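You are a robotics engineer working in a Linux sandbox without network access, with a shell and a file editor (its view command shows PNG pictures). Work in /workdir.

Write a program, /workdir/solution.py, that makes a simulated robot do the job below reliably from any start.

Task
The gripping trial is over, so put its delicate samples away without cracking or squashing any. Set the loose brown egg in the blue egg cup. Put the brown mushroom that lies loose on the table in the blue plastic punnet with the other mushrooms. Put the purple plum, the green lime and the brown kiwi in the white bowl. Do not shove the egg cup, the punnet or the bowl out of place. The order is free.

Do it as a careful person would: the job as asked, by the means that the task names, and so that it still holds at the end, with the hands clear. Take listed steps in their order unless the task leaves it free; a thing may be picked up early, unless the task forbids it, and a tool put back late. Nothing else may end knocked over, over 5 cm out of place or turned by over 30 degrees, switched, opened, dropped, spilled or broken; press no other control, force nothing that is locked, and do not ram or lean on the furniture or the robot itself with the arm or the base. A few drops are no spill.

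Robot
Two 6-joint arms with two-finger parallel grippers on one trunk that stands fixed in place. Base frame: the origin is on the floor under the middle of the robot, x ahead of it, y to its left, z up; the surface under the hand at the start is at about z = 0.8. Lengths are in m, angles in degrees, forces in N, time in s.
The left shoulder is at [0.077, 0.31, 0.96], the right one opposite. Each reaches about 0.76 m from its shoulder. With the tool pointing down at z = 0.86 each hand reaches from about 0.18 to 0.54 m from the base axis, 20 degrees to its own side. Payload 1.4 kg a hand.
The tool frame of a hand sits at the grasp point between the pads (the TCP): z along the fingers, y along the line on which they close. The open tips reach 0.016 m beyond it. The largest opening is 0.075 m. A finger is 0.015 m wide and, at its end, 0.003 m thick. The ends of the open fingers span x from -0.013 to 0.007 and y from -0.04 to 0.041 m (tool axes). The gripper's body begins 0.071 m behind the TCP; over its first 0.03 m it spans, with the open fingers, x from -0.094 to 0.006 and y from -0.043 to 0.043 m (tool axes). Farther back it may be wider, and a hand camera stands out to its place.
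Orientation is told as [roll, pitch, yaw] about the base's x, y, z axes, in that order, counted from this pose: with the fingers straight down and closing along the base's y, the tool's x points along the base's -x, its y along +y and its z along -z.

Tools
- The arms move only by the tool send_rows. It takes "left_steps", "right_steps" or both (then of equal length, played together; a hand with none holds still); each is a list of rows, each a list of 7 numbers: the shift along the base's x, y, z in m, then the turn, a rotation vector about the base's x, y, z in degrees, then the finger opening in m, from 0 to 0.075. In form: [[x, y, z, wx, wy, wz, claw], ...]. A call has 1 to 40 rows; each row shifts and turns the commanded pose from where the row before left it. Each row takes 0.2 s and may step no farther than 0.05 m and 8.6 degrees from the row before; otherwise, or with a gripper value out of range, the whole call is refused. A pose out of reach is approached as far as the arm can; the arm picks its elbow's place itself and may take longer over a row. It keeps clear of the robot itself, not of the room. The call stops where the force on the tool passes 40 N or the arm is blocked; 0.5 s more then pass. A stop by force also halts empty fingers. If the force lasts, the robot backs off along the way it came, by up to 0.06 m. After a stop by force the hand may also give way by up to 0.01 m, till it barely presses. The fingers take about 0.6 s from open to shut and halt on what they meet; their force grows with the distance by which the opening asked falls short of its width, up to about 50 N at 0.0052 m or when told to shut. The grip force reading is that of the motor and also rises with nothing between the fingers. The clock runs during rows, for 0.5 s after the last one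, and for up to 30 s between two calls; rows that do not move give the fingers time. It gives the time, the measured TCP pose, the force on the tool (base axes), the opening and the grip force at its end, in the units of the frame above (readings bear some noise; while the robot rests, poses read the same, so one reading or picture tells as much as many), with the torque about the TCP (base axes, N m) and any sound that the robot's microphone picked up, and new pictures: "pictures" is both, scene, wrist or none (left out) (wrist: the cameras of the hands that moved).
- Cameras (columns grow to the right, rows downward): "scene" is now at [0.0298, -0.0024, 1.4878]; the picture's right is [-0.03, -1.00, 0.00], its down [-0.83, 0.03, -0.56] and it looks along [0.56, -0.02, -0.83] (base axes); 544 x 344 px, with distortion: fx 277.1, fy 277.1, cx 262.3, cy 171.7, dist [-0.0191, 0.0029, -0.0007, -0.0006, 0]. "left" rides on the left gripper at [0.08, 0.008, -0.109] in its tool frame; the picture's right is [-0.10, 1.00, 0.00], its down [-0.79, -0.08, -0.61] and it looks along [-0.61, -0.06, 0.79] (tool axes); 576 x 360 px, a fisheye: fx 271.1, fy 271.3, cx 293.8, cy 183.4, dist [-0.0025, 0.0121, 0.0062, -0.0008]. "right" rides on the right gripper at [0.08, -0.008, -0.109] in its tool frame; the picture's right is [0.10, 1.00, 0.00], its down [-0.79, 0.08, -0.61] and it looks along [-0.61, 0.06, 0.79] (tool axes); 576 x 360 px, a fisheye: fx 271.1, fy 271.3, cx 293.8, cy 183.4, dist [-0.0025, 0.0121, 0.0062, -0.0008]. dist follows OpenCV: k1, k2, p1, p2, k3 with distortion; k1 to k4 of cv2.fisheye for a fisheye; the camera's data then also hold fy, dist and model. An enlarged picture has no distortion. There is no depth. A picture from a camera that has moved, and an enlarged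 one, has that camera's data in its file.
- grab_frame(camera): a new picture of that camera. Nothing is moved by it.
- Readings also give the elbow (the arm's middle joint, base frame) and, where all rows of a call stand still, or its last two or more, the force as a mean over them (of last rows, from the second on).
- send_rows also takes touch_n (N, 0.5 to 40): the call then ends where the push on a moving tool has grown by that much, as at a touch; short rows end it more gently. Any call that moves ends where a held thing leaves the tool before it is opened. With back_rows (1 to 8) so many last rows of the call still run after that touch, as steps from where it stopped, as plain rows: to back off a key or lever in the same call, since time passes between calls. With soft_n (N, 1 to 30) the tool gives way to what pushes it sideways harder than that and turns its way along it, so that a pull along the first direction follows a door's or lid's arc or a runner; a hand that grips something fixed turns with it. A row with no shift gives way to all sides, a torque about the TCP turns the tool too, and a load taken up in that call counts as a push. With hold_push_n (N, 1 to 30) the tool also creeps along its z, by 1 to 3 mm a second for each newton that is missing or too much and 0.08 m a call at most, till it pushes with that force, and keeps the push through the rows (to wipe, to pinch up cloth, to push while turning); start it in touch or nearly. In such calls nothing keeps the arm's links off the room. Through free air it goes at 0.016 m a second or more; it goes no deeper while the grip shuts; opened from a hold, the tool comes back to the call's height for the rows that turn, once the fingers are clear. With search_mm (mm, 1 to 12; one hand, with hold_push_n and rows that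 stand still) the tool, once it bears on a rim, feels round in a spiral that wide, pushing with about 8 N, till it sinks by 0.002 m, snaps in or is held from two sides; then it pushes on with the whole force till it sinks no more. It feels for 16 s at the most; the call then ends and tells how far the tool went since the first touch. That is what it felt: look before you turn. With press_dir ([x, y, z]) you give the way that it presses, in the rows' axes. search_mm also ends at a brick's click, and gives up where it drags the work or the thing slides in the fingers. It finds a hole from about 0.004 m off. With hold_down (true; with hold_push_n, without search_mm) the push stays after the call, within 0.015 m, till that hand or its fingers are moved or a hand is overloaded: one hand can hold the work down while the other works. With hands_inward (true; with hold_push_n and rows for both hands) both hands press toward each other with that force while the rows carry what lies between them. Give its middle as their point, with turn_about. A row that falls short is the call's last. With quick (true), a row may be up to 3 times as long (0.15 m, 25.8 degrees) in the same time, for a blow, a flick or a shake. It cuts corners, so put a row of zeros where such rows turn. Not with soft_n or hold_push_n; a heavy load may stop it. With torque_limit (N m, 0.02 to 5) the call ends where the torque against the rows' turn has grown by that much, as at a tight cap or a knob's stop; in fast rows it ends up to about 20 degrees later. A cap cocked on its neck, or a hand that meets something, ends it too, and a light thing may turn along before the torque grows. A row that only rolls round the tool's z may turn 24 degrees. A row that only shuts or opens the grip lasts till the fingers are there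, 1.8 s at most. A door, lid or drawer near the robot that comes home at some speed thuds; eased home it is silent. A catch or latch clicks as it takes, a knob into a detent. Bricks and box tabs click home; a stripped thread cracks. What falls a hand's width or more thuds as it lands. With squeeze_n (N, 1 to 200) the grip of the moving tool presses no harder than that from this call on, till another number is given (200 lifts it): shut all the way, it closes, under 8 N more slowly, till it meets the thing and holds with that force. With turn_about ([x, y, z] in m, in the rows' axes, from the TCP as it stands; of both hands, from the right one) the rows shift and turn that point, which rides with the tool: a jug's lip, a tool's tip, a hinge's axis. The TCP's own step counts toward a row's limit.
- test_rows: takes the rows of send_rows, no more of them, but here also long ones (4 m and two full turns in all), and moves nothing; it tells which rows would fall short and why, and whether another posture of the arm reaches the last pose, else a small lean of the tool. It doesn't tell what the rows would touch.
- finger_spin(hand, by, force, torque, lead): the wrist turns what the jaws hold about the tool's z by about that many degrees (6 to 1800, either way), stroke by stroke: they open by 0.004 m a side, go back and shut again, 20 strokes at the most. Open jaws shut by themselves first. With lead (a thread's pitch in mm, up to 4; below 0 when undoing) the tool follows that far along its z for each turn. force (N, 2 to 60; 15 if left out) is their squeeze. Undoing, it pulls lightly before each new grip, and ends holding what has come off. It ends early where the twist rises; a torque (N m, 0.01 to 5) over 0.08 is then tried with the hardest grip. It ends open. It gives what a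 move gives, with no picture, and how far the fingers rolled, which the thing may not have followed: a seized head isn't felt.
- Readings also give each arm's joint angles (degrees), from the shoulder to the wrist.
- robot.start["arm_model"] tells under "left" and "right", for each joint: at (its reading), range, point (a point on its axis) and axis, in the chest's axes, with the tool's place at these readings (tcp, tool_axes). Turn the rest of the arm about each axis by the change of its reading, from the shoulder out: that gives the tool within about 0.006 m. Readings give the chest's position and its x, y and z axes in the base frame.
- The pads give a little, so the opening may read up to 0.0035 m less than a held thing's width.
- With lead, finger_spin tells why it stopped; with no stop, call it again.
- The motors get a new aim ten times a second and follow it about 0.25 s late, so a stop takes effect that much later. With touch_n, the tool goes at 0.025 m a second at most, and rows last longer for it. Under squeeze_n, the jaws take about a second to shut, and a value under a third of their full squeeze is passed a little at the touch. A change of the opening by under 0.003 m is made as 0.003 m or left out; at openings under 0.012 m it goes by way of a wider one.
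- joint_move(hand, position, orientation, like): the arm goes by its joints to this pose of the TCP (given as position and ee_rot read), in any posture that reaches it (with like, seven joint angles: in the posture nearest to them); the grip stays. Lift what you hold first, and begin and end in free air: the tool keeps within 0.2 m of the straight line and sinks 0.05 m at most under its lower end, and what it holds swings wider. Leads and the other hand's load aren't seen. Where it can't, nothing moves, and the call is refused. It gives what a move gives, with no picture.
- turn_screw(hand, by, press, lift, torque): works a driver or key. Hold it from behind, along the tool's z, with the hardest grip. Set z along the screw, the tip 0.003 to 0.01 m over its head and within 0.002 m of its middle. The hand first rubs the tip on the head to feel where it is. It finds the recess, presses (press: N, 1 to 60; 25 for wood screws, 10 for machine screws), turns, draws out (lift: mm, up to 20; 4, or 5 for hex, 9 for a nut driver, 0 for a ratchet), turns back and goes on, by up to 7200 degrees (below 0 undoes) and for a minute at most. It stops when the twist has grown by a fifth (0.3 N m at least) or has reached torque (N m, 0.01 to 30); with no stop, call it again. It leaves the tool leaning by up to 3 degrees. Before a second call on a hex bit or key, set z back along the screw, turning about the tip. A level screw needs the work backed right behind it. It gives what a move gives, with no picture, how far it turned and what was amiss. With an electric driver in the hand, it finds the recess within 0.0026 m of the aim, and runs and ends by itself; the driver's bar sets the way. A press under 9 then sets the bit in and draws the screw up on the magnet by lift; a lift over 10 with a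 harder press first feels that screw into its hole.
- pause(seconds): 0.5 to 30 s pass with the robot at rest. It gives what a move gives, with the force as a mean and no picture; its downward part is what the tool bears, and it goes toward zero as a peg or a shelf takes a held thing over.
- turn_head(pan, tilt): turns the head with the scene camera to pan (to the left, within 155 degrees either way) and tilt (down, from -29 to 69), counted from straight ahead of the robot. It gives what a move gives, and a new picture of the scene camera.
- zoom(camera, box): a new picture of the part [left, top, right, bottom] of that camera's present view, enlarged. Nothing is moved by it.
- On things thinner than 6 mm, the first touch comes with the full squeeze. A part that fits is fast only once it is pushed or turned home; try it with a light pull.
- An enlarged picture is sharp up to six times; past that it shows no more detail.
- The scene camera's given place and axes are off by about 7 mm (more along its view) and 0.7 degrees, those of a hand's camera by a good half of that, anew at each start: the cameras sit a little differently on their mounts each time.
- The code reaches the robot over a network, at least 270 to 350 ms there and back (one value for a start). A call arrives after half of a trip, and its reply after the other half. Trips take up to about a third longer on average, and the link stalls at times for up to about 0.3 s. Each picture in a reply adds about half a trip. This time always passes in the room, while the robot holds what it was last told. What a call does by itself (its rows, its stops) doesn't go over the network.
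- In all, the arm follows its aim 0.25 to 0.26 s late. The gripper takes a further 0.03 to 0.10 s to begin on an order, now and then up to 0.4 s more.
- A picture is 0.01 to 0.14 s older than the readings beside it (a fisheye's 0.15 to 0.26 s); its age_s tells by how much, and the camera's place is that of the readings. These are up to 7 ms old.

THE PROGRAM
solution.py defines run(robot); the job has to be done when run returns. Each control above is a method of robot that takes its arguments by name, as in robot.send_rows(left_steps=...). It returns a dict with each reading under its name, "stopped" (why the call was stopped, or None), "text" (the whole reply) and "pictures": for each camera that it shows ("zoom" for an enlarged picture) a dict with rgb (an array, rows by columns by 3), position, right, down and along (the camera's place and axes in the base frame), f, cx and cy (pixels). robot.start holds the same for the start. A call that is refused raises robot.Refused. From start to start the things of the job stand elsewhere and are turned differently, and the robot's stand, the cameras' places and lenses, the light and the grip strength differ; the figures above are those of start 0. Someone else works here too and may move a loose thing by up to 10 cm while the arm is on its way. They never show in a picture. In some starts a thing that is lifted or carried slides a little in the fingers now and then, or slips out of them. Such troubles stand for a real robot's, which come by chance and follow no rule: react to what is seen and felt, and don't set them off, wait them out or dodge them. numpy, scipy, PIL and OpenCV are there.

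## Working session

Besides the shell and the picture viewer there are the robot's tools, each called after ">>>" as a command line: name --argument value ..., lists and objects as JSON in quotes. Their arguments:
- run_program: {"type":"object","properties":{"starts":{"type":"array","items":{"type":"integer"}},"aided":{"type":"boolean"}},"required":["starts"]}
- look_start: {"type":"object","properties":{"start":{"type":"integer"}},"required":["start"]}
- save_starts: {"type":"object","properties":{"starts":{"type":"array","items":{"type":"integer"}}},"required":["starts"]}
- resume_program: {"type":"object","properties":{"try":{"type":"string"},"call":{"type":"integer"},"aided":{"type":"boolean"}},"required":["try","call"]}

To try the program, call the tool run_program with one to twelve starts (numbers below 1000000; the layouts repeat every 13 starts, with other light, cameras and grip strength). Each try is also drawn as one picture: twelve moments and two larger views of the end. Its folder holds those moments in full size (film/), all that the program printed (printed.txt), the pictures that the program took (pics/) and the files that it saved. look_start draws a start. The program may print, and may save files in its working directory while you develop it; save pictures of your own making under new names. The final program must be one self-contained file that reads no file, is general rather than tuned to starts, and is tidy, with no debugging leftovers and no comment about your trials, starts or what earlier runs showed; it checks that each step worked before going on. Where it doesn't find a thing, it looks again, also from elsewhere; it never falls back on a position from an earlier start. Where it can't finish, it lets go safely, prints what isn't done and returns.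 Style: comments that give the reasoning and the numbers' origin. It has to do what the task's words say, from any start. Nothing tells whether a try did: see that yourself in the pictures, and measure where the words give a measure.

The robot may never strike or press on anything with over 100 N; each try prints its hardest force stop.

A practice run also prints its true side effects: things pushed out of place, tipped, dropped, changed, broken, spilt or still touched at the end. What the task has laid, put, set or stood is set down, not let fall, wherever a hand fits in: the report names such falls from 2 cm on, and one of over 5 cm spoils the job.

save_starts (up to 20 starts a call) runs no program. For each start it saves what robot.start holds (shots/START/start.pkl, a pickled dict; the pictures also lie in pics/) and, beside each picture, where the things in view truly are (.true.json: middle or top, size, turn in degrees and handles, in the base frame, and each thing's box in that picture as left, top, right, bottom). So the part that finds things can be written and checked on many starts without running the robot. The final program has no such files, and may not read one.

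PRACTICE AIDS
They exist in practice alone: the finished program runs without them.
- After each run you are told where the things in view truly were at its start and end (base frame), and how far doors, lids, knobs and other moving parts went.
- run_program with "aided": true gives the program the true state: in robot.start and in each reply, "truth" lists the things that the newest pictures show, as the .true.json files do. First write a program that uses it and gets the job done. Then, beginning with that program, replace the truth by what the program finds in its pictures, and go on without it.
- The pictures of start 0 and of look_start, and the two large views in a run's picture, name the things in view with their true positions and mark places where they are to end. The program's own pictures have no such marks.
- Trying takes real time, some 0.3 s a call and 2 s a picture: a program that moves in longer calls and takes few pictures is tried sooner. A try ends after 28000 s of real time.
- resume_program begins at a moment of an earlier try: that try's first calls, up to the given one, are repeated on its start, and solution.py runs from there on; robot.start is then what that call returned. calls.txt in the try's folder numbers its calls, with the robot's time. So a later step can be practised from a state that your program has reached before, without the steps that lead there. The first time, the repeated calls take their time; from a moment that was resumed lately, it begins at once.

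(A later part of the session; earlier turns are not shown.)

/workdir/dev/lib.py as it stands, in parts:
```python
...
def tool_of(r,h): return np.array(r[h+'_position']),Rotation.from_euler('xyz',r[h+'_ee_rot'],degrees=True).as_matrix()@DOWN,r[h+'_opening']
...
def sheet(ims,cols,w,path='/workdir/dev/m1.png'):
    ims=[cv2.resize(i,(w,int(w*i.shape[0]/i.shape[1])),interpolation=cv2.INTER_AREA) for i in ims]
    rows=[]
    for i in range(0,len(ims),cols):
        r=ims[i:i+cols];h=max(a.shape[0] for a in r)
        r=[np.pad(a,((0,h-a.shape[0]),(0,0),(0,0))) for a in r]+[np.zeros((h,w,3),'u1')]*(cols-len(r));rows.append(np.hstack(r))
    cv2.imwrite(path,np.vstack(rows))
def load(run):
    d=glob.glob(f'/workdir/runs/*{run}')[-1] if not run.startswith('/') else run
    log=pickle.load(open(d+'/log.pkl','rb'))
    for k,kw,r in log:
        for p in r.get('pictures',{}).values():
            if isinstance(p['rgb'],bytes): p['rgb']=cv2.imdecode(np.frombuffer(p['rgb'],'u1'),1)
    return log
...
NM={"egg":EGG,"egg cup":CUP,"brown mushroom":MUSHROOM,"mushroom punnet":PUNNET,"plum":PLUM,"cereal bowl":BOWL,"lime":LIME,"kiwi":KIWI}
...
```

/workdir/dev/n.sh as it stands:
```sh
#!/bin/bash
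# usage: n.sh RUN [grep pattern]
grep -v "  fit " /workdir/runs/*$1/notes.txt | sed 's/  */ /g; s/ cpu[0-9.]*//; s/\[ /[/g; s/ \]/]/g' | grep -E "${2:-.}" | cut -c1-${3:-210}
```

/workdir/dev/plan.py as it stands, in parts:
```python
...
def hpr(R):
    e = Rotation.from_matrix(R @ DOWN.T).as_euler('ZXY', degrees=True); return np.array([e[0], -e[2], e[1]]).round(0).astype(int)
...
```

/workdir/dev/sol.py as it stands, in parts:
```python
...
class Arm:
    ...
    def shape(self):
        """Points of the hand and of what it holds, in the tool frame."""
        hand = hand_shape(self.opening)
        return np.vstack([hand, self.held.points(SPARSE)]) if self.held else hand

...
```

>>> run_program --starts '[60,61,62,63,64,65,66,67,68,69,70,71]' --aided true

```text
start 60: the program ran to its end; ended at 296 s after 163 calls; force stops 0; side effects: none; picture: runs/017_start60/film.png
truly, at the start (base frame, m): egg middle [0.485, 0.422, 0.82], turned -110.0 degrees; egg cup middle [0.639, 0.302, 0.831], turned -56.0 degrees; brown mushroom middle [0.423, 0.129, 0.819], turned 17.0 degrees; mushroom punnet middle [0.59, 0.162, 0.825], turned -90.0 degrees; plum middle [0.635, -0.335, 0.827]; cereal bowl middle [0.558, -0.155, 0.834], turned 15.0 degrees; lime middle [0.476, -0.36, 0.824]; kiwi middle [0.439, 0.015, 0.823]; small brown mushroom middle [0.568, 0.225, 0.82], turned 109.0 degrees; small brown mushroom middle [0.565, 0.101, 0.821], turned -50.0 degrees
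truly, at the end (base frame, m): egg middle [0.639, 0.302, 0.859], turned -113.0 degrees; egg cup middle [0.639, 0.302, 0.831], turned -56.0 degrees; brown mushroom middle [0.561, 0.167, 0.823], turned 63.0 degrees; mushroom punnet middle [0.59, 0.162, 0.825], turned -90.0 degrees; plum middle [0.577, -0.193, 0.862]; cereal bowl middle [0.558, -0.155, 0.834], turned 15.0 degrees; lime middle [0.523, -0.168, 0.846]; kiwi middle [0.578, -0.15, 0.834]; force gauge middle [0.561, -0.88, 1.042], slid to -0.0 (shut 0.0, open 0.065)
truly, parts that move: force gauge slides from 0 (shut) to 65 (open) mm: -0 at the start, -0 to -0 on the way, -0 at the end; left soft finger upper link turns from 0 (shut) to 40 (open) degrees: -0.1 at the start, -0.1 to -0.1 on the way, -0.1 at the end; left soft finger tip turns from 0 (shut) to 40 (open) degrees: -0 at the start, -0 to -0 on the way, -0 at the end; left soft finger lower link turns from 0 (shut) to 40 (open) degrees: -0.1 at the start, -0.1 to -0.1 on the way, -0.1 at the end; left soft finger root turns from 0 (shut) to 40 (open) degrees: -0.2 at the start, -0.2 to -0.2 on the way, -0.2 at the end; air pump switch slides from 0 (shut) to 16 (open) mm: 0 at the start, 0 to 0 on the way, 0 at the end; right soft finger tip turns from 0 (shut) to 40 (open) degrees: -0 at the start, -0 to -0 on the way, -0 at the end; right soft finger upper link turns from 0 (shut) to 40 (open) degrees: -0.1 at the start, -0.1 to -0.1 on the way, -0.1 at the end
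the egg is not where it was; looking again
the kiwi is in the bowl
the lime is in the bowl
the plum is in the bowl
the mushroom is in the punnet
the egg is in the egg cup

start 61: the program ran to its end; ended at 295 s after 155 calls; force stops 0; side effects: none; picture: runs/017_start61/film.png
truly, at the start (base frame, m): egg middle [0.462, 0.287, 0.819], turned -23.0 degrees; egg cup middle [0.417, 0.415, 0.831], turned -15.0 degrees; brown mushroom middle [0.386, 0.092, 0.819], turned -98.0 degrees; mushroom punnet middle [0.505, 0.169, 0.825], turned -90.0 degrees; plum middle [0.497, -0.268, 0.827]; cereal bowl middle [0.495, -0.06, 0.834], turned -90.0 degrees; lime middle [0.373, -0.223, 0.824]; kiwi middle [0.367, 0.011, 0.823]; small brown mushroom middle [0.483, 0.232, 0.82], turned 110.0 degrees; white mushroom middle [0.525, 0.204, 0.819], turned 11.0 degrees; small brown mushroom middle [0.48, 0.108, 0.821], turned -50.0 degrees; left soft finger upper link middle [0.705, -0.603, 0.885], turned to -0.1 degrees (shut 0.0, open 40.0); left soft finger lower link middle [0.705, -0.603, 0.862], turned to -0.1 degrees (shut 0.0, open 40.0); left soft finger tip middle [0.705, -0.604, 0.908], turned to -0.0 degrees (shut 0.0, open 40.0); left soft finger root middle [0.705, -0.603, 0.839], turned to -0.2 degrees (shut 0.0, open 40.0); small foam sheet middle [0.825, -0.304, 0.802], turned -90.0 degrees
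truly, at the end (base frame, m): egg middle [0.417, 0.416, 0.86], turned -13.0 degrees; egg cup middle [0.417, 0.416, 0.831], turned -16.0 degrees; brown mushroom middle [0.481, 0.181, 0.823], turned 16.0 degrees; mushroom punnet middle [0.505, 0.169, 0.825], turned -90.0 degrees; plum middle [0.457, -0.052, 0.852]; cereal bowl middle [0.495, -0.06, 0.834], turned -90.0 degrees; lime middle [0.502, -0.022, 0.859]; kiwi middle [0.503, -0.076, 0.834]; force gauge middle [0.511, -0.83, 1.042], slid to -0.0 (shut 0.0, open 0.065)
truly, parts that move: left soft finger upper link turns from 0 (shut) to 40 (open) degrees: -0.1 at the start, -0.1 to -0.1 on the way, -0.1 at the end; left soft finger lower link turns from 0 (shut) to 40 (open) degrees: -0.1 at the start, -0.1 to -0.1 on the way, -0.1 at the end; left soft finger tip turns from 0 (shut) to 40 (open) degrees: -0 at the start, -0 to -0 on the way, -0 at the end; left soft finger root turns from 0 (shut) to 40 (open) degrees: -0.2 at the start, -0.2 to -0.2 on the way, -0.2 at the end; force gauge slides from 0 (shut) to 65 (open) mm: -0 at the start, -0 to -0 on the way, -0 at the end; gauge power key slides from 0 (shut) to 2 (open) mm: -0 at the start, -0 to -0 on the way, -0 at the end
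the kiwi is in the bowl
the lime is in the bowl
the plum is in the bowl
the mushroom is in the punnet
the egg is in the egg cup

start 62: the program ran to its end; ended at 317 s after 176 calls; force stops 0; side effects: mushroom was dropped, not set down; brown mushroom was let fall 9 cm into its place; picture: runs/017_start62/film.png
truly, at the start (base frame, m): egg middle [0.522, 0.222, 0.819], turned 10.0 degrees; egg cup middle [0.644, 0.322, 0.831], turned -142.0 degrees; brown mushroom middle [0.531, 0.016, 0.819], turned 12.0 degrees; mushroom punnet middle [0.683, 0.07, 0.825], turned -90.0 degrees; plum middle [0.658, -0.352, 0.827]; cereal bowl middle [0.672, -0.148, 0.834], turned -166.0 degrees; lime middle [0.477, -0.215, 0.824]; kiwi middle [0.515, -0.067, 0.823]; small brown mushroom middle [0.661, 0.133, 0.82], turned 109.0 degrees; white mushroom middle [0.703, 0.105, 0.819], turned 10.0 degrees; small brown mushroom middle [0.688, 0.045, 0.82], turned 42.0 degrees; small brown mushroom middle [0.658, 0.009, 0.821], turned -50.0 degrees; white mushroom middle [0.725, 0.04, 0.818], turned -132.0 degrees
truly, at the end (base frame, m): egg middle [0.644, 0.321, 0.86], turned -35.0 degrees; egg cup middle [0.644, 0.322, 0.831], turned -143.0 degrees; brown mushroom middle [0.669, 0.085, 0.828], turned -165.0 degrees; mushroom punnet middle [0.683, 0.07, 0.825], turned -90.0 degrees; plum middle [0.657, -0.116, 0.844]; cereal bowl middle [0.672, -0.148, 0.834], turned -166.0 degrees; lime middle [0.646, -0.166, 0.844]; kiwi middle [0.699, -0.146, 0.837]
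truly, parts that move: left soft finger upper link turns from 0 (shut) to 40 (open) degrees: -0.1 at the start, -0.1 to -0.1 on the way, -0.1 at the end; left soft finger tip turns from 0 (shut) to 40 (open) degrees: -0 at the start, -0 to -0 on the way, -0 at the end; left soft finger lower link turns from 0 (shut) to 40 (open) degrees: -0.1 at the start, -0.1 to -0.1 on the way, -0.1 at the end; left soft finger root turns from 0 (shut) to 40 (open) degrees: -0.2 at the start, -0.2 to -0.2 on the way, -0.2 at the end
the mushroom slipped out of the fingers; looking again
the kiwi is in the bowl
the lime is in the bowl
the plum is in the bowl
NOT DONE: the mushroom is not in the punnet
the egg is in the egg cup

start 63: the program ran to its end; ended at 440 s after 233 calls; force stops 0; side effects: egg broken; spilled 29 ml or g; egg was dropped, not set down; something was spilt; picture: runs/017_start63/film.png
truly, at the start (base frame, m): egg middle [0.613, 0.182, 0.825], turned -68.0 degrees; egg cup middle [0.6, 0.29, 0.831], turned 50.0 degrees; brown mushroom middle [0.474, 0.111, 0.819], turned -130.0 degrees; mushroom punnet middle [0.588, 0.069, 0.825], turned -90.0 degrees; plum middle [0.561, -0.411, 0.827]; cereal bowl middle [0.578, -0.16, 0.834], turned -90.0 degrees; lime middle [0.456, -0.344, 0.824]; kiwi middle [0.448, -0.156, 0.823]; small brown mushroom middle [0.566, 0.132, 0.82], turned 109.0 degrees; white mushroom middle [0.608, 0.104, 0.819], turned 10.0 degrees; small brown mushroom middle [0.593, 0.045, 0.82], turned 43.0 degrees; small brown mushroom middle [0.562, 0.008, 0.821], turned -50.0 degrees; white mushroom middle [0.63, 0.039, 0.818], turned -133.0 degrees
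truly, at the end (base frame, m): egg cup middle [0.6, 0.29, 0.831], turned 50.0 degrees; brown mushroom middle [0.569, 0.081, 0.823], turned -137.0 degrees; mushroom punnet middle [0.587, 0.067, 0.825], turned -90.0 degrees; plum middle [0.639, -0.145, 0.861]; cereal bowl middle [0.623, -0.108, 0.834], turned -91.0 degrees; lime middle [0.593, -0.127, 0.843]; kiwi middle [0.645, -0.099, 0.836]; small brown mushroom middle [0.564, 0.129, 0.82], turned 114.0 degrees; white mushroom middle [0.606, 0.102, 0.819], turned 12.0 degrees; small brown mushroom middle [0.594, 0.045, 0.82], turned 42.0 degrees; small brown mushroom middle [0.562, 0.007, 0.821], turned -50.0 degrees; white mushroom middle [0.63, 0.037, 0.818], turned -131.0 degrees; force gauge middle [0.511, -0.93, 1.042], slid to -0.0 (shut 0.0, open 0.065)
truly, parts that move: left soft finger upper link turns from 0 (shut) to 40 (open) degrees: -0.1 at the start, -0.1 to -0.1 on the way, -0.1 at the end; left soft finger tip turns from 0 (shut) to 40 (open) degrees: -0 at the start, -0 to -0 on the way, -0 at the end; left soft finger lower link turns from 0 (shut) to 40 (open) degrees: -0.1 at the start, -0.1 to -0.1 on the way, -0.1 at the end; left soft finger root turns from 0 (shut) to 40 (open) degrees: -0.2 at the start, -0.2 to -0.2 on the way, -0.2 at the end; force gauge slides from 0 (shut) to 65 (open) mm: -0 at the start, -0 to -0 on the way, -0 at the end
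the bowl is not where it was; looking again
the plum is not where it was; looking again
the egg slipped out of the fingers; looking again
the kiwi is in the bowl
the lime is in the bowl
the plum is in the bowl
the mushroom is in the punnet
the egg is in the egg cup

start 64: the program ran to its end; ended at 272 s after 146 calls; force stops 0; side effects: none; picture: runs/017_start64/film.png
truly, at the start (base frame, m): egg middle [0.512, 0.29, 0.819], turned -53.0 degrees; egg cup middle [0.592, 0.368, 0.831], turned 10.0 degrees; brown mushroom middle [0.376, 0.091, 0.819], turned 5.0 degrees; mushroom punnet middle [0.593, 0.07, 0.825], turned -90.0 degrees; plum middle [0.624, -0.33, 0.827]; cereal bowl middle [0.6, -0.124, 0.834], turned 2.0 degrees; lime middle [0.462, -0.33, 0.824]; kiwi middle [0.459, 0.047, 0.823]; small brown mushroom middle [0.568, 0.009, 0.821], turned -50.0 degrees; small brown mushroom middle [0.598, 0.045, 0.82], turned 42.0 degrees; white mushroom middle [0.635, 0.04, 0.818], turned -132.0 degrees
truly, at the end (base frame, m): egg middle [0.592, 0.368, 0.869], turned -170.0 degrees; egg cup middle [0.592, 0.368, 0.831], turned 10.0 degrees; brown mushroom middle [0.558, 0.078, 0.822], turned 58.0 degrees; mushroom punnet middle [0.593, 0.07, 0.825], turned -90.0 degrees; plum middle [0.61, -0.087, 0.855]; cereal bowl middle [0.6, -0.124, 0.834], turned 2.0 degrees; lime middle [0.565, -0.112, 0.855]; kiwi middle [0.613, -0.132, 0.832]; force gauge middle [0.511, -0.93, 1.042], slid to -0.0 (shut 0.0, open 0.065)
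truly, parts that move: force gauge slides from 0 (shut) to 65 (open) mm: -0 at the start, -0 to -0 on the way, -0 at the end; left soft finger upper link turns from 0 (shut) to 40 (open) degrees: -0.1 at the start, -0.1 to -0.1 on the way, -0.1 at the end; left soft finger tip turns from 0 (shut) to 40 (open) degrees: -0 at the start, -0 to -0 on the way, -0 at the end; left soft finger lower link turns from 0 (shut) to 40 (open) degrees: -0.1 at the start, -0.1 to -0.1 on the way, -0.1 at the end; left soft finger root turns from 0 (shut) to 40 (open) degrees: -0.2 at the start, -0.2 to -0.2 on the way, -0.2 at the end; air pump switch slides from 0 (shut) to 16 (open) mm: 0 at the start, 0 to 0 on the way, 0 at the end
the kiwi is in the bowl
the lime is in the bowl
the plum is in the bowl
the mushroom is in the punnet
the egg is in the egg cup

start 65: the program ran to its end; ended at 267 s after 145 calls; force stops 0; side effects: none; picture: runs/017_start65/film.png
truly, at the start (base frame, m): egg middle [0.486, 0.345, 0.819], turned 170.0 degrees; egg cup middle [0.469, 0.204, 0.831], turned -169.0 degrees; brown mushroom middle [0.377, 0.164, 0.819], turned -33.0 degrees; mushroom punnet middle [0.578, 0.07, 0.825], turned -90.0 degrees; plum middle [0.553, -0.389, 0.827]; cereal bowl middle [0.581, -0.185, 0.834], turned 90.0 degrees; lime middle [0.442, -0.404, 0.824]; kiwi middle [0.404, -0.179, 0.823]; small brown mushroom middle [0.553, 0.009, 0.821], turned -50.0 degrees; small brown mushroom middle [0.583, 0.045, 0.82], turned 42.0 degrees; white mushroom middle [0.62, 0.04, 0.818], turned -132.0 degrees; small brown mushroom middle [0.556, 0.133, 0.82], turned 109.0 degrees
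truly, at the end (base frame, m): egg middle [0.469, 0.204, 0.859], turned 165.0 degrees; egg cup middle [0.469, 0.204, 0.831], turned -169.0 degrees; brown mushroom middle [0.542, 0.075, 0.822], turned 61.0 degrees; mushroom punnet middle [0.578, 0.07, 0.825], turned -90.0 degrees; plum middle [0.582, -0.225, 0.851]; cereal bowl middle [0.581, -0.185, 0.834], turned 90.0 degrees; lime middle [0.547, -0.188, 0.847]; kiwi middle [0.603, -0.178, 0.836]; force gauge middle [0.511, -0.93, 1.042], slid to -0.0 (shut 0.0, open 0.065)
truly, parts that move: left soft finger upper link turns from 0 (shut) to 40 (open) degrees: -0.1 at the start, -0.1 to -0.1 on the way, -0.1 at the end; left soft finger tip turns from 0 (shut) to 40 (open) degrees: -0 at the start, -0 to -0 on the way, -0 at the end; left soft finger lower link turns from 0 (shut) to 40 (open) degrees: -0.1 at the start, -0.1 to -0.1 on the way, -0.1 at the end; left soft finger root turns from 0 (shut) to 40 (open) degrees: -0.2 at the start, -0.2 to -0.2 on the way, -0.2 at the end; air pump switch slides from 0 (shut) to 16 (open) mm: 0 at the start, 0 to 0 on the way, 0 at the end; right soft finger tip turns from 0 (shut) to 40 (open) degrees: -0 at the start, -0 to -0 on the way, -0 at the end; right soft finger lower link turns from 0 (shut) to 40 (open) degrees: -0.1 at the start, -0.1 to -0.1 on the way, -0.1 at the end; right soft finger upper link turns from 0 (shut) to 40 (open) degrees: -0.1 at the start, -0.1 to -0.1 on the way, -0.1 at the end
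the kiwi is in the bowl
the lime is in the bowl
the plum is in the bowl
the mushroom is in the punnet
the egg is in the egg cup

start 66: the program ran to its end; ended at 258 s after 154 calls; force stops 0; side effects: none; picture: runs/017_start66/film.png
truly, at the start (base frame, m): egg middle [0.606, 0.235, 0.819], turned 65.0 degrees; egg cup middle [0.597, 0.389, 0.831], turned -69.0 degrees; brown mushroom middle [0.554, 0.007, 0.819], turned 30.0 degrees; mushroom punnet middle [0.687, 0.12, 0.825], turned -90.0 degrees; plum middle [0.641, -0.36, 0.827]; cereal bowl middle [0.677, -0.11, 0.834], turned -90.0 degrees; lime middle [0.586, -0.282, 0.824]; kiwi middle [0.502, -0.09, 0.823]; small brown mushroom middle [0.665, 0.183, 0.82], turned 109.0 degrees; white mushroom middle [0.707, 0.155, 0.819], turned 10.0 degrees; small brown mushroom middle [0.662, 0.059, 0.821], turned -50.0 degrees; small brown mushroom middle [0.692, 0.095, 0.82], turned 42.0 degrees; white mushroom middle [0.729, 0.09, 0.818], turned -132.0 degrees
truly, at the end (base frame, m): egg middle [0.598, 0.389, 0.86], turned -176.0 degrees; egg cup middle [0.597, 0.389, 0.831], turned -68.0 degrees; brown mushroom middle [0.665, 0.131, 0.823], turned 55.0 degrees; mushroom punnet middle [0.686, 0.12, 0.825], turned -90.0 degrees; plum middle [0.655, -0.078, 0.851]; cereal bowl middle [0.677, -0.11, 0.834], turned -90.0 degrees; lime middle [0.649, -0.134, 0.845]; kiwi middle [0.7, -0.106, 0.836]; force gauge middle [0.611, -0.88, 1.042], slid to -0.0 (shut 0.0, open 0.065)
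truly, parts that move: left soft finger upper link turns from 0 (shut) to 40 (open) degrees: -0.1 at the start, -0.1 to -0.1 on the way, -0.1 at the end; left soft finger tip turns from 0 (shut) to 40 (open) degrees: -0 at the start, -0 to -0 on the way, -0 at the end; left soft finger lower link turns from 0 (shut) to 40 (open) degrees: -0.1 at the start, -0.1 to -0.1 on the way, -0.1 at the end; left soft finger root turns from 0 (shut) to 40 (open) degrees: -0.2 at the start, -0.2 to -0.2 on the way, -0.2 at the end; right soft finger tip turns from 0 (shut) to 40 (open) degrees: -0 at the start, -0 to -0 on the way, -0 at the end; right soft finger upper link turns from 0 (shut) to 40 (open) degrees: -0.1 at the start, -0.1 to -0.1 on the way, -0.1 at the end; air pump switch slides from 0 (shut) to 16 (open) mm: 0 at the start, 0 to 0 on the way, 0 at the end; right soft finger lower link turns from 0 (shut) to 40 (open) degrees: -0.1 at the start, -0.1 to -0.1 on the way, -0.1 at the end
the kiwi is in the bowl
the lime is in the bowl
the plum is in the bowl
the mushroom is in the punnet
the egg is in the egg cup

start 67: the program ran to its end; ended at 301 s after 168 calls; force stops 0; side effects: none; picture: runs/017_start67/film.png
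truly, at the start (base frame, m): egg middle [0.507, 0.402, 0.819], turned -163.0 degrees; egg cup middle [0.618, 0.268, 0.831], turned 53.0 degrees; brown mushroom middle [0.421, 0.125, 0.819], turned -179.0 degrees; mushroom punnet middle [0.624, 0.12, 0.825], turned -90.0 degrees; plum middle [0.577, -0.343, 0.827]; cereal bowl middle [0.632, -0.064, 0.834], turned 2.0 degrees; lime middle [0.662, -0.272, 0.824]; kiwi middle [0.505, 0.064, 0.823]; small brown mushroom middle [0.599, 0.059, 0.821], turned -50.0 degrees
truly, at the end (base frame, m): egg middle [0.617, 0.269, 0.859], turned -104.0 degrees; egg cup middle [0.617, 0.269, 0.831], turned 56.0 degrees; brown mushroom middle [0.587, 0.132, 0.823], turned -151.0 degrees; mushroom punnet middle [0.624, 0.12, 0.825], turned -90.0 degrees; plum middle [0.645, -0.102, 0.856]; cereal bowl middle [0.632, -0.064, 0.834], turned 2.0 degrees; lime middle [0.597, -0.081, 0.85]; kiwi middle [0.648, -0.056, 0.834]; force gauge middle [0.561, -0.88, 1.042], slid to -0.0 (shut 0.0, open 0.065)
truly, parts that move: force gauge slides from 0 (shut) to 65 (open) mm: -0 at the start, -0 to -0 on the way, -0 at the end; left soft finger upper link turns from 0 (shut) to 40 (open) degrees: -0.1 at the start, -0.1 to -0.1 on the way, -0.1 at the end; left soft finger tip turns from 0 (shut) to 40 (open) degrees: -0 at the start, -0 to -0 on the way, -0 at the end; left soft finger lower link turns from 0 (shut) to 40 (open) degrees: -0.1 at the start, -0.1 to -0.1 on the way, -0.1 at the end; left soft finger root turns from 0 (shut) to 40 (open) degrees: -0.2 at the start, -0.2 to -0.2 on the way, -0.2 at the end; right soft finger tip turns from 0 (shut) to 40 (open) degrees: -0 at the start, -0 to -0 on the way, -0 at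 the end; right soft finger upper link turns from 0 (shut) to 40 (open) degrees: -0.1 at the start, -0.1 to -0.1 on the way, -0.1 at the end; right soft finger lower link turns from 0 (shut) to 40 (open) degrees: -0.1 at the start, -0.1 to -0.1 on the way, -0.1 at the end
the kiwi is not where it was; looking again
the kiwi is in the bowl
the lime is in the bowl
the plum is in the bowl
the mushroom is in the punnet
the egg is in the egg cup

start 68: the program ran to its end; ended at 356 s after 203 calls; force stops 0; side effects: none; picture: runs/017_start68/film.png
truly, at the start (base frame, m): egg middle [0.626, 0.366, 0.82], turned -94.0 degrees; egg cup middle [0.639, 0.443, 0.831], turned -119.0 degrees; brown mushroom middle [0.525, 0.214, 0.819], turned -180.0 degrees; mushroom punnet middle [0.64, 0.151, 0.825], turned -90.0 degrees; plum middle [0.664, -0.316, 0.827]; cereal bowl middle [0.63, -0.079, 0.834], turned -90.0 degrees; lime middle [0.505, -0.101, 0.824]; kiwi middle [0.513, 0.046, 0.823]; small brown mushroom middle [0.618, 0.214, 0.82], turned 109.0 degrees; white mushroom middle [0.66, 0.186, 0.819], turned 10.0 degrees; small brown mushroom middle [0.645, 0.126, 0.82], turned 42.0 degrees; small brown mushroom middle [0.615, 0.09, 0.821], turned -50.0 degrees; white mushroom middle [0.682, 0.121, 0.818], turned -132.0 degrees
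truly, at the end (base frame, m): egg middle [0.639, 0.443, 0.859], turned 20.0 degrees; egg cup middle [0.639, 0.443, 0.831], turned -117.0 degrees; brown mushroom middle [0.614, 0.145, 0.822], turned 141.0 degrees; mushroom punnet middle [0.64, 0.151, 0.825], turned -90.0 degrees; plum middle [0.593, -0.067, 0.855]; cereal bowl middle [0.63, -0.079, 0.834], turned -90.0 degrees; lime middle [0.614, -0.112, 0.844]; kiwi middle [0.646, -0.067, 0.834]; gauge power key middle [0.578, -0.864, 0.995], slid to -0.0 (shut 0.0, open 0.002); force gauge middle [0.611, -0.88, 1.042], slid to -0.0 (shut 0.0, open 0.065)
truly, parts that move: gauge power key slides from 0 (shut) to 2 (open) mm: -0 at the start, -0 to -0 on the way, -0 at the end; force gauge slides from 0 (shut) to 65 (open) mm: -0 at the start, -0 to -0 on the way, -0 at the end; left soft finger upper link turns from 0 (shut) to 40 (open) degrees: -0.1 at the start, -0.1 to -0.1 on the way, -0.1 at the end; left soft finger tip turns from 0 (shut) to 40 (open) degrees: -0 at the start, -0 to -0 on the way, -0 at the end; left soft finger lower link turns from 0 (shut) to 40 (open) degrees: -0.1 at the start, -0.1 to -0.1 on the way, -0.1 at the end; left soft finger root turns from 0 (shut) to 40 (open) degrees: -0.2 at the start, -0.2 to -0.2 on the way, -0.2 at the end; air pump switch slides from 0 (shut) to 16 (open) mm: 0 at the start, 0 to 0 on the way, 0 at the end; gauge zero key slides from 0 (shut) to 2 (open) mm: -0 at the start, -0 to -0 on the way, -0 at the end
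the bowl is not where it was; looking again
the bowl is not where it was; looking again
the mushroom slipped out of the fingers; looking again
the kiwi is in the bowl
the lime is in the bowl
the plum is in the bowl
the mushroom is in the punnet
the egg is in the egg cup

start 69: the program ran to its end; ended at 312 s after 167 calls; force stops 0; side effects: none; picture: runs/017_start69/film.png
truly, at the start (base frame, m): egg middle [0.412, 0.438, 0.819], turned -73.0 degrees; egg cup middle [0.432, 0.351, 0.831], turned -112.0 degrees; brown mushroom middle [0.435, 0.277, 0.819], turned -5.0 degrees; mushroom punnet middle [0.54, 0.153, 0.825], turned -90.0 degrees; plum middle [0.505, -0.223, 0.827]; cereal bowl middle [0.53, -0.09, 0.834], turned 90.0 degrees; lime middle [0.468, -0.334, 0.824]; kiwi middle [0.395, 0.055, 0.823]; small brown mushroom middle [0.518, 0.216, 0.82], turned 109.0 degrees; white mushroom middle [0.56, 0.188, 0.819], turned 10.0 degrees; small brown mushroom middle [0.545, 0.128, 0.82], turned 42.0 degrees; small brown mushroom middle [0.515, 0.092, 0.821], turned -50.0 degrees; white mushroom middle [0.582, 0.123, 0.818], turned -132.0 degrees
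truly, at the end (base frame, m): egg middle [0.436, 0.349, 0.869], turned -31.0 degrees; egg cup middle [0.436, 0.349, 0.831], turned -111.0 degrees; brown mushroom middle [0.509, 0.165, 0.823], turned 88.0 degrees; mushroom punnet middle [0.54, 0.153, 0.825], turned -90.0 degrees; plum middle [0.5, -0.068, 0.853]; cereal bowl middle [0.53, -0.09, 0.834], turned 90.0 degrees; lime middle [0.512, -0.125, 0.847]; kiwi middle [0.549, -0.084, 0.834]; force gauge middle [0.511, -0.88, 1.042], slid to -0.0 (shut 0.0, open 0.065)
truly, parts that move: force gauge slides from 0 (shut) to 65 (open) mm: -0 at the start, -0 to -0 on the way, -0 at the end; left soft finger upper link turns from 0 (shut) to 40 (open) degrees: -0.1 at the start, -0.1 to -0.1 on the way, -0.1 at the end; left soft finger tip turns from 0 (shut) to 40 (open) degrees: -0 at the start, -0 to -0 on the way, -0 at the end; left soft finger lower link turns from 0 (shut) to 40 (open) degrees: -0.1 at the start, -0.1 to -0.1 on the way, -0.1 at the end; left soft finger root turns from 0 (shut) to 40 (open) degrees: -0.2 at the start, -0.2 to -0.2 on the way, -0.2 at the end
the mushroom is not where it was; looking again
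the kiwi is in the bowl
the lime is in the bowl
the plum is in the bowl
the mushroom is in the punnet
the egg is in the egg cup

start 70: the program ran to its end; ended at 268 s after 148 calls; force stops 0; side effects: none; picture: runs/017_start70/film.png
truly, at the start (base frame, m): egg middle [0.47, 0.333, 0.819], turned 2.0 degrees; egg cup middle [0.667, 0.366, 0.831], turned 27.0 degrees; brown mushroom middle [0.497, 0.241, 0.819], turned -6.0 degrees; mushroom punnet middle [0.622, 0.17, 0.825], turned -90.0 degrees; plum middle [0.666, -0.333, 0.827]; cereal bowl middle [0.574, -0.047, 0.834], turned 67.0 degrees; lime middle [0.475, -0.242, 0.824]; kiwi middle [0.451, 0.124, 0.823]; small brown mushroom middle [0.6, 0.233, 0.82], turned 109.0 degrees; white mushroom middle [0.642, 0.205, 0.819], turned 10.0 degrees; small brown mushroom middle [0.597, 0.109, 0.821], turned -50.0 degrees; small brown mushroom middle [0.627, 0.145, 0.82], turned 42.0 degrees; white mushroom middle [0.664, 0.14, 0.818], turned -132.0 degrees
truly, at the end (base frame, m): egg middle [0.667, 0.366, 0.86], turned -24.0 degrees; egg cup middle [0.667, 0.366, 0.831], turned 27.0 degrees; brown mushroom middle [0.586, 0.173, 0.822], turned 20.0 degrees; mushroom punnet middle [0.622, 0.17, 0.825], turned -90.0 degrees; plum middle [0.568, -0.005, 0.862]; cereal bowl middle [0.574, -0.047, 0.834], turned 67.0 degrees; lime middle [0.536, -0.046, 0.854]; kiwi middle [0.588, -0.043, 0.832]; gauge power key middle [0.528, -0.814, 0.995], slid to -0.0 (shut 0.0, open 0.002); force gauge middle [0.561, -0.83, 1.042], slid to -0.0 (shut 0.0, open 0.065)
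truly, parts that move: left soft finger tip turns from 0 (shut) to 40 (open) degrees: -0 at the start, -0 to -0 on the way, -0 at the end; left soft finger upper link turns from 0 (shut) to 40 (open) degrees: -0.1 at the start, -0.1 to -0.1 on the way, -0.1 at the end; left soft finger lower link turns from 0 (shut) to 40 (open) degrees: -0.1 at the start, -0.1 to -0.1 on the way, -0.1 at the end; left soft finger root turns from 0 (shut) to 40 (open) degrees: -0.2 at the start, -0.2 to -0.2 on the way, -0.2 at the end; air pump switch slides from 0 (shut) to 16 (open) mm: 0 at the start, 0 to 0 on the way, 0 at the end; right soft finger tip turns from 0 (shut) to 40 (open) degrees: -0 at the start, -0 to -0 on the way, -0 at the end; right soft finger upper link turns from 0 (shut) to 40 (open) degrees: -0.1 at the start, -0.1 to -0.1 on the way, -0.1 at the end; right soft finger lower link turns from 0 (shut) to 40 (open) degrees: -0.1 at the start, -0.1 to -0.1 on the way, -0.1 at the end
the kiwi is in the bowl
the lime is in the bowl
the plum is in the bowl
the mushroom is in the punnet
the egg is in the egg cup

start 71: the program ran to its end; ended at 285 s after 150 calls; force stops 0; side effects: none; picture: runs/017_start71/film.png
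truly, at the start (base frame, m): egg middle [0.468, 0.318, 0.819], turned -148.0 degrees; egg cup middle [0.618, 0.282, 0.831], turned 63.0 degrees; brown mushroom middle [0.451, 0.044, 0.819], turned 145.0 degrees; mushroom punnet middle [0.59, 0.086, 0.825], turned -90.0 degrees; plum middle [0.631, -0.36, 0.827]; cereal bowl middle [0.58, -0.144, 0.834], turned -90.0 degrees; lime middle [0.541, -0.379, 0.824]; kiwi middle [0.434, -0.121, 0.823]; small brown mushroom middle [0.565, 0.025, 0.821], turned -50.0 degrees; small brown mushroom middle [0.595, 0.061, 0.82], turned 42.0 degrees; small brown mushroom middle [0.568, 0.149, 0.82], turned 109.0 degrees; white mushroom middle [0.632, 0.056, 0.818], turned -132.0 degrees
truly, at the end (base frame, m): egg middle [0.618, 0.282, 0.859], turned -38.0 degrees; egg cup middle [0.618, 0.282, 0.831], turned 64.0 degrees; brown mushroom middle [0.572, 0.097, 0.823], turned -159.0 degrees; mushroom punnet middle [0.59, 0.086, 0.825], turned -90.0 degrees; plum middle [0.578, -0.104, 0.859]; cereal bowl middle [0.58, -0.144, 0.834], turned -90.0 degrees; lime middle [0.544, -0.141, 0.852]; kiwi middle [0.6, -0.143, 0.834]; force gauge middle [0.561, -0.88, 1.042], slid to -0.0 (shut 0.0, open 0.065)
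truly, parts that move: force gauge slides from 0 (shut) to 65 (open) mm: -0 at the start, -0 to -0 on the way, -0 at the end; gauge power key slides from 0 (shut) to 2 (open) mm: -0 at the start, -0 to -0 on the way, -0 at the end; left soft finger upper link turns from 0 (shut) to 40 (open) degrees: -0.1 at the start, -0.1 to -0.1 on the way, -0.1 at the end; left soft finger tip turns from 0 (shut) to 40 (open) degrees: -0 at the start, -0 to -0 on the way, -0 at the end; left soft finger lower link turns from 0 (shut) to 40 (open) degrees: -0.1 at the start, -0.1 to -0.1 on the way, -0.1 at the end; left soft finger root turns from 0 (shut) to 40 (open) degrees: -0.2 at the start, -0.2 to -0.2 on the way, -0.2 at the end; right soft finger tip turns from 0 (shut) to 40 (open) degrees: -0 at the start, -0 to -0 on the way, -0 at the end; right soft finger upper link turns from 0 (shut) to 40 (open) degrees: -0.1 at the start, -0.1 to -0.1 on the way, -0.1 at the end
the kiwi is in the bowl
the lime is in the bowl
the plum is in the bowl
the mushroom is in the punnet
the egg is in the egg cup
```

```bash
cd /workdir; dev/n.sh 017_start62 'mushroom|!' 200 | grep -v SURVEY | tail -16; echo; dev/n.sh 017_start63 'egg|!|None' 200 | grep -v "SURVEY" | tail -32; echo; dev/n.sh 017_start68 'mushroom|!' 200| grep -v SURVEY | tail -24
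```

```text
 mushroom [533.4 5.5 823.8] h0/d2 err[2.4 -10.5 0.]
 cost left mushroom 10.7
 cost right mushroom 16.4
#102 t=172 look left mushroom at[521.7 4.9 906.4][-32. 33. 2.] shift[5.1 -13.5 -3.1] twist[1.1 -3.1 -2.4] h-0/d5 err[-4.2 1.6 -0.1]
#106 t=175 look left mushroom at[519.4 20.9 858.7][-31. 30. 0.] shift[3.2 -13. -3.8] twist[1.2 -3.5 -3.] h-0/d3 err[0.7 -4.7 1.8]
#110 t=179 look left mushroom at[528.7 15.4 861.4][-30. 29. 0.] shift[4.1 -11.6 -3.3] twist[1.2 -3.3 -2.8] h-0/d3 err[-1.2 -7. 0.8]
#111 t=183 ARRIVED mushroom at[524.4 10.5 826.][-30. 30. -0.]
#114 TOOK mushroom opening 0.0464 held [-5.4 0. 3.2]
#115 ! approach the mushroom slipped out of the fingers
 !! step the mushroom slipped out of the fingers

 vacancy head egg 0.53
#168 t=318 look left None at[417.1 279.5 997.4][-0. 20. -3.] shift[7. 5.7 -14.2] twist[2.9 3.6 -2.2]
 egg cup [610.2 293.3 800.] h0/d-0 err[10.2 3.3 -0.]
 egg [629.7 186.6 820.8] h-50/d6 err[16.7 4.6 -4.2]
 cost left egg 20.4
 cost right egg inf
#173 t=324 look left egg at[620.8 215.4 919.1][-65. 46. -1.] shift[13. -1.6 -17.9] twist[1.5 5. -1.8] h-97/d-35 err[8.9 11.6 -1.]
#177 t=334 look left egg at[592.8 200.7 921.7][94. -1. -7.] shift[1.5 4.1 -17.7] twist[5.5 4.8 -2.] h-96/d-34 err[11.1 6.3 0.8]
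#181 t=339 look left egg at[626.3 188.8 869.8][90. 0. -15.] shift[4.8 6.2 -17.7] twist[5.6 4.3 -1.9] h-106/d-50 err[6.6 3.8 -0.6]
#182 t=344 ARRIVED egg at[618.5 183.9 834.5][90. -0. -14.]
#185 TOOK egg opening 0.0422 held [-2.1 0. 8.9]
#186 ! approach the egg slipped out of the fingers
 !! step the egg slipped out of the fingers
#191 inspect egg cup head 0
#193 t=366 look left None at[417.7 277.9 1002.6][-0. 21. -3.] shift[3.1 4.9 -15.6] twist[3.1 3.1 -2.1]
 egg cup [609.8 292.8 800.] h0/d-0 err[9.8 2.8 -0.]
 egg [568.1 187.1 820.5] h-35/d12 err[-33.9 4.1 -111.5]
 cost left egg 24.8
 cost right egg 1079.1
#199 t=372 look left egg at[555. 214.9 935.6][-63. 34. -1.] shift[1.6 3.6 -5.4] twist[3.1 5.3 0.4] h-57/d29 err[-31.1 5. -119.]
#203 t=378 look left egg at[567.6 193.1 850.2][-80. 40. -0.] shift[0.6 6.6 -7.7] twist[2.3 4.8 0.2] h-71/d3 err[-30.4 1.8 -111.9]
#204 t=383 ARRIVED egg at[572.2 194.9 824.6][-80. 35. 0.]
#207 TOOK egg opening 0.0407 held [-6.3 0. 7.2]
#211 t=407 look left egg cup at[550.4 324. 953.6][107. -55. -1.] shift[13.4 -9.9 -5.7] twist[1.8 2.9 -1.7] h0/d-0 err[7.7 4.4 -0.] held[-3. -0.7 16.2] err[-47.3 130.3 9.8]
#214 t=410 look left egg cup at[605.7 309.4 900.3][110. -58. 0.] shift[15.2 -7.1 -7.8] twist[1.5 3.4 -1.5] h0/d-0 err[7.6 3. -0.] held[-16.9 -2.9 28.6] err[11.5 113.1 -61.2]
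#217 t=413 look left egg cup at[600.3 308.7 912.8][109. -66. 0.] shift[16.7 -8.3 -7.6] twist[1.4 3.2 -1.3] h0/d-0 err[7.4 4.7 -0.] held[-20.6 -1.9 35.6] err[7.8 103.4 -52.4]
#220 t=416 look left egg cup at[598.9 319.2 925.9][109. -70. -0.] shift[17.9 -8.5 -7.5] twist[0.8 3.2 -1.2] h0/d-0 err[6.2 4.4 -0.] held[-20.1 -2. 35.7] err[7.9 111.6 -37.]
#223 t=421 ARRIVED egg cup at[596.6 318.9 899.5][109. -70. -0.]
#229 inspect egg cup head 0
#231 t=438 look left None at[409.4 288.6 998.8][0. 19. 2.] shift[7.9 -0.9 -9.6] twist[3.1 4.7 -1.4]
#233 inspect egg cup hand 1 egg[0. 0. 68.]err[-2. 107. -64.]
 egg cup [609.9 291.8 800.] h0/d-0 err[9.9 1.8 -0.]

 !! step the bowl is not where it was
 cost left mushroom 8.6
 cost right mushroom 1028.1
#115 t=196 look left mushroom at[518. 210.5 920.7][-20. 10. -0.] shift[2.8 -2.9 -5.] twist[-2.4 2.9 1.2] h0/d-10 err[3.7 -5.6 0.5]
#119 ! look the bowl is not where it was
#119 ! approach the bowl is not where it was
#119 ! take the bowl is not where it was
 !! step the bowl is not where it was
 cost left mushroom 9.5
 cost right mushroom 1028.1
#157 t=274 look left mushroom at[519.7 212.4 925.][-20. 7. 1.] shift[1.1 -2.8 -3.9] twist[-2.5 2.7 1.3] h0/d-10 err[7.9 -11.8 0.5]
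#161 t=278 look left mushroom at[533.7 200.4 862.3][-20. 15. -0.] shift[4.2 -5.2 -3.6] twist[-2.4 2.9 1.3] h0/d-12 err[1.5 -7.8 -0.7]
#165 t=282 look left mushroom at[519.9 205.8 854.9][-20. 14. -0.] shift[2.8 -5.8 -5.] twist[-2.4 3.3 1.2] h0/d-13 err[4.6 -7.7 1.3]
#166 t=286 ARRIVED mushroom at[526.1 209.2 829.4][-20. 15. 0.]
#169 ! take the mushroom slipped out of the fingers
 !! step the mushroom slipped out of the fingers
 mushroom [529.2 211.2 823.8] h0/d-6 err[1.2 -5.8 0.]
 cost left mushroom 8.5
 cost right mushroom 1043.4
#179 t=310 look left mushroom at[519.8 216.8 931.1][-15. 10. 0.] shift[2.1 -3.9 -4.1] twist[-2.6 3. 1.3] h0/d-9 err[2.4 -9.3 0.3]
#183 t=314 look left mushroom at[528.4 206.7 863.][-15. 10. 0.] shift[2.7 -4.7 -3.9] twist[-2. 3.2 1.2] h0/d-11 err[1.4 -8.8 -0.4]
#184 t=318 ARRIVED mushroom at[526.1 209.2 826.6][-15. 10. -0.]
#187 TOOK mushroom opening 0.0434 held [-5.2 0. 0.2]
#203 inspect punnet head 6 mushroom[-14.7 6.8 19.]err[11.3 12.8 -7.8]
```

```bash
cd /workdir/dev; cat > rw.py <<'E'
from lib import *
from plan import hpr
log=load(sys.argv[1]);T={}
for n,(k,kw,r) in enumerate(log):
    new={NM[t['name']]:t for t in r.get('truth') or [] if t['name'] in NM and t['centre'][0]<.95};T.update(new)
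    if int(sys.argv[2])<=n<=int(sys.argv[3]):
        tr=[(np.array(new[x]['centre'])*1000).round().tolist()+[new[x].get('tilt')] for x in sys.argv[4:] if x in new]
        if k=='send_rows':
            s='left' if 'left_steps' in kw else 'right'
            P,A,o=tool_of(r,s);rows=np.array(kw[s+'_steps']);print(n,r['time'],len(rows),(rows[:,:3].sum(0)*1000).round(),'claw',rows[-1,6].round(3),(P*1000).round(),hpr(A),o,r[s+'_grasp_force'],np.round(r[s+'_ft_force']),r['stopped'],r.get('sound') or '',*tr)
        elif tr: print(n,k,*tr)
E
python rw.py 017_start62 110 116 mushroom; python rw.py 017_start68 165 170 mushroom;  python rw.py 017_start63 181 187 egg; python rw.py 013_start27 113 122 mushroom; python - <<'E'
from lib import *
print(load('017_start62')[115][2]['text'][:900])
E
```

```text
110 grab_frame [531.0, 16.0, 819.0, 0]
111 182.9 6 [ -6.  -4. -40.] claw 0.068 [520.  22. 829.] [-27  28  -3] 0.068 0.1 [ 5. -2.  1.] None  [531.0, 16.0, 819.0, 0]
112 grab_frame [531.0, 16.0, 819.0, 0]
113 185.9 1 [0. 0. 0.] claw 0.0 [519.  22. 828.] [-27  27  -3] 0.0464 2.2 [-0.  0.  2.] None  [530.0, 15.0, 819.0, 0]
114 189.6 14 [  3.  -2. 104.] claw 0.0 [520.  22. 917.] [-27  27  -3] 0.0464 3.0 [-1.  0. -2.] None  [531.0, 14.0, 908.0, 0]
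115 193.7 10 [102.  66.  -8.] claw 0.0 [623.  84. 924.] [-3 42 -2] 0.0259 0.0 [ 6. -3.  2.] stopped in row 10 (left hand): the held thing left the tool; the commanded pose is now the measured one  [669.0, 85.0, 828.0, 110]
116 194.9 1 [0. 0. 0.] claw 0.048 [623.  84. 923.] [-3 42 -2] 0.0482 0.1 [ 0. -1. -0.] None  [669.0, 85.0, 828.0, 110]
165 grab_frame [525.0, 214.0, 819.0, 0]
166 285.7 5 [  3.   4. -40.] claw 0.068 [523. 215. 834.] [-21  17   4] 0.0689 0.1 [-3.  0.  1.] None  [525.0, 214.0, 819.0, 0]
167 grab_frame [525.0, 214.0, 819.0, 0]
168 288.9 1 [0. 0. 0.] claw 0.0 [523. 216. 832.] [-21  17   4] 0.0452 4.9 [-2. -0. -0.] None  [527.0, 218.0, 819.0, 0]
169 292.9 18 [  3.  -1. 118.] claw 0.0 [524. 216. 912.] [-21  18   4] 0.0211 0.1 [-3.  0. -1.] stopped in row 11 (left hand): the held thing left the tool; the commanded pose is now the measured one  [528.0, 217.0, 819.0, 0]
170 294.1 1 [0. 0. 0.] claw 0.043 [524. 216. 912.] [-21  18   4] 0.043 0.1 [ 2. -0.  0.] None  [528.0, 217.0, 819.0, 0]
181 grab_frame [613.0, 182.0, 825.0, 51]
182 343.9 7 [-10.  -5. -49.] claw 0.064 [614. 178. 852.] [ 94  -6 -19] 0.063 0.1 [ 1. -0.  3.] None  [613.0, 182.0, 825.0, 51]
183 grab_frame [613.0, 182.0, 825.0, 51]
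184 346.8 1 [0. 0. 0.] claw 0.0 [614. 178. 851.] [ 94  -6 -19] 0.0422 6.5 [0. 1. 1.] None  [613.0, 182.0, 825.0, 52]
185 351.0 17 [ -1.   0. 128.] claw 0.0 [608. 178. 962.] [ 94  -6 -18] 0.0422 6.3 [ 8. -2.  2.] None  [602.0, 183.0, 932.0, 52]
186 352.7 16 [-28. 172. -18.] claw 0.0 [601. 202. 947.] [ 96 -10 -14] 0.0342 0.0 [-0.  0. -1.] stopped in row 4 (left hand): the held thing left the tool; the commanded pose is now the measured one 
187 353.9 1 [0. 0. 0.] claw 0.056 [601. 201. 947.] [ 96 -10 -14] 0.0561 0.1 [-2.  0. -0.] None 
113 grab_frame [502.0, -25.0, 818.0, 53]
114 zoom [502.0, -25.0, 818.0, 53]
115 grab_frame [502.0, -25.0, 818.0, 53]
116 199.3 5 [ 16.   5. -55.] claw 0.068 [493. -23. 865.] [-11  25   0] 0.068 0.1 [-5.  3.  0.] None  [502.0, -25.0, 818.0, 53]
117 grab_frame [502.0, -25.0, 818.0, 53]
118 zoom [502.0, -25.0, 818.0, 53]
119 grab_frame [502.0, -25.0, 818.0, 53]
120 203.4 5 [ -5.   0. -38.] claw 0.068 [490. -22. 832.] [-11  25   0] 0.068 0.1 [-0. -0.  2.] None  [502.0, -25.0, 818.0, 53]
121 grab_frame [502.0, -25.0, 818.0, 53]
122 206.3 1 [0. 0. 0.] claw 0.0 [489. -22. 829.] [-11  25   0] 0.0466 3.6 [-2.  2.  1.] None  [502.0, -23.0, 818.0, 53]
time: 193.7
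left_position: [0.6227, 0.0836, 0.9245]
left_ee_rot: [-2.1, -41.7, -1.7]
left_ft_force: [5.8, -2.6, 1.6]
left_moment: [0.01, 0.04, 0.04]
left_opening: 0.0259
left_grasp_force: 0.0
left_joint angles: [23.2, 52.1, 0.0, 48.8, 38.8, 102.0, 16.2]
left_elbow: [0.2699, 0.2098, 1.1221]
right_position: [0.2592, -0.6179, 0.9799]
right_ee_rot: [-0.1, -11.9, -55.0]
right_ft_force: [0.9, 1.1, -0.2]
right_moment: [-0.02, 0.03, 0.01]
right_opening: 0.0749
right_grasp_force: 0.1
right_joint angles: [-57.8, 21.6, 0.0, 77.9, 68.6, 89.5, -2.8]
right_elbow: [0.122, -0.3989, 1.2051]
left joints allow a turn about the tool's z of: [130.0, -100.0]
chest position: [0.0001, 0.0001, 0.96]
chest axes: [[1.0, 0.0, 0.0], [0.0, 1.0, 0.0], [0.0, 0.0, 1.0]]
head pan, tilt: [0.1, 52.0]
stopped in row 10 (left hand): the held thing left the tool; the commanded pose is now the measured one
```

```bash
cd /workdir/dev; python - <<'E'
from lib import *
ims=[]
for run,ns in (('017_start62',(109,112)),('017_start68',(164,167)),('017_start63',(180,183,177,188,189,190,198,211))):
    log=load(run)
    for n in ns:
        for p in log[n][2].get('pictures',{}).values():
            im=p['rgb'][...,::-1].copy();h,w=im.shape[:2];im=np.pad(im,((0,max(0,int(w*.7)-h)),(0,max(0,int(h/.7)-w)),(0,0)));im=cv2.resize(im,(520,364));cv2.putText(im,f'{run[4:]} {n}',(5,20),0,.7,(0,255,0),2);ims.append(im)
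sheet(ims,3,520)
E
```

```text
(no output)
```

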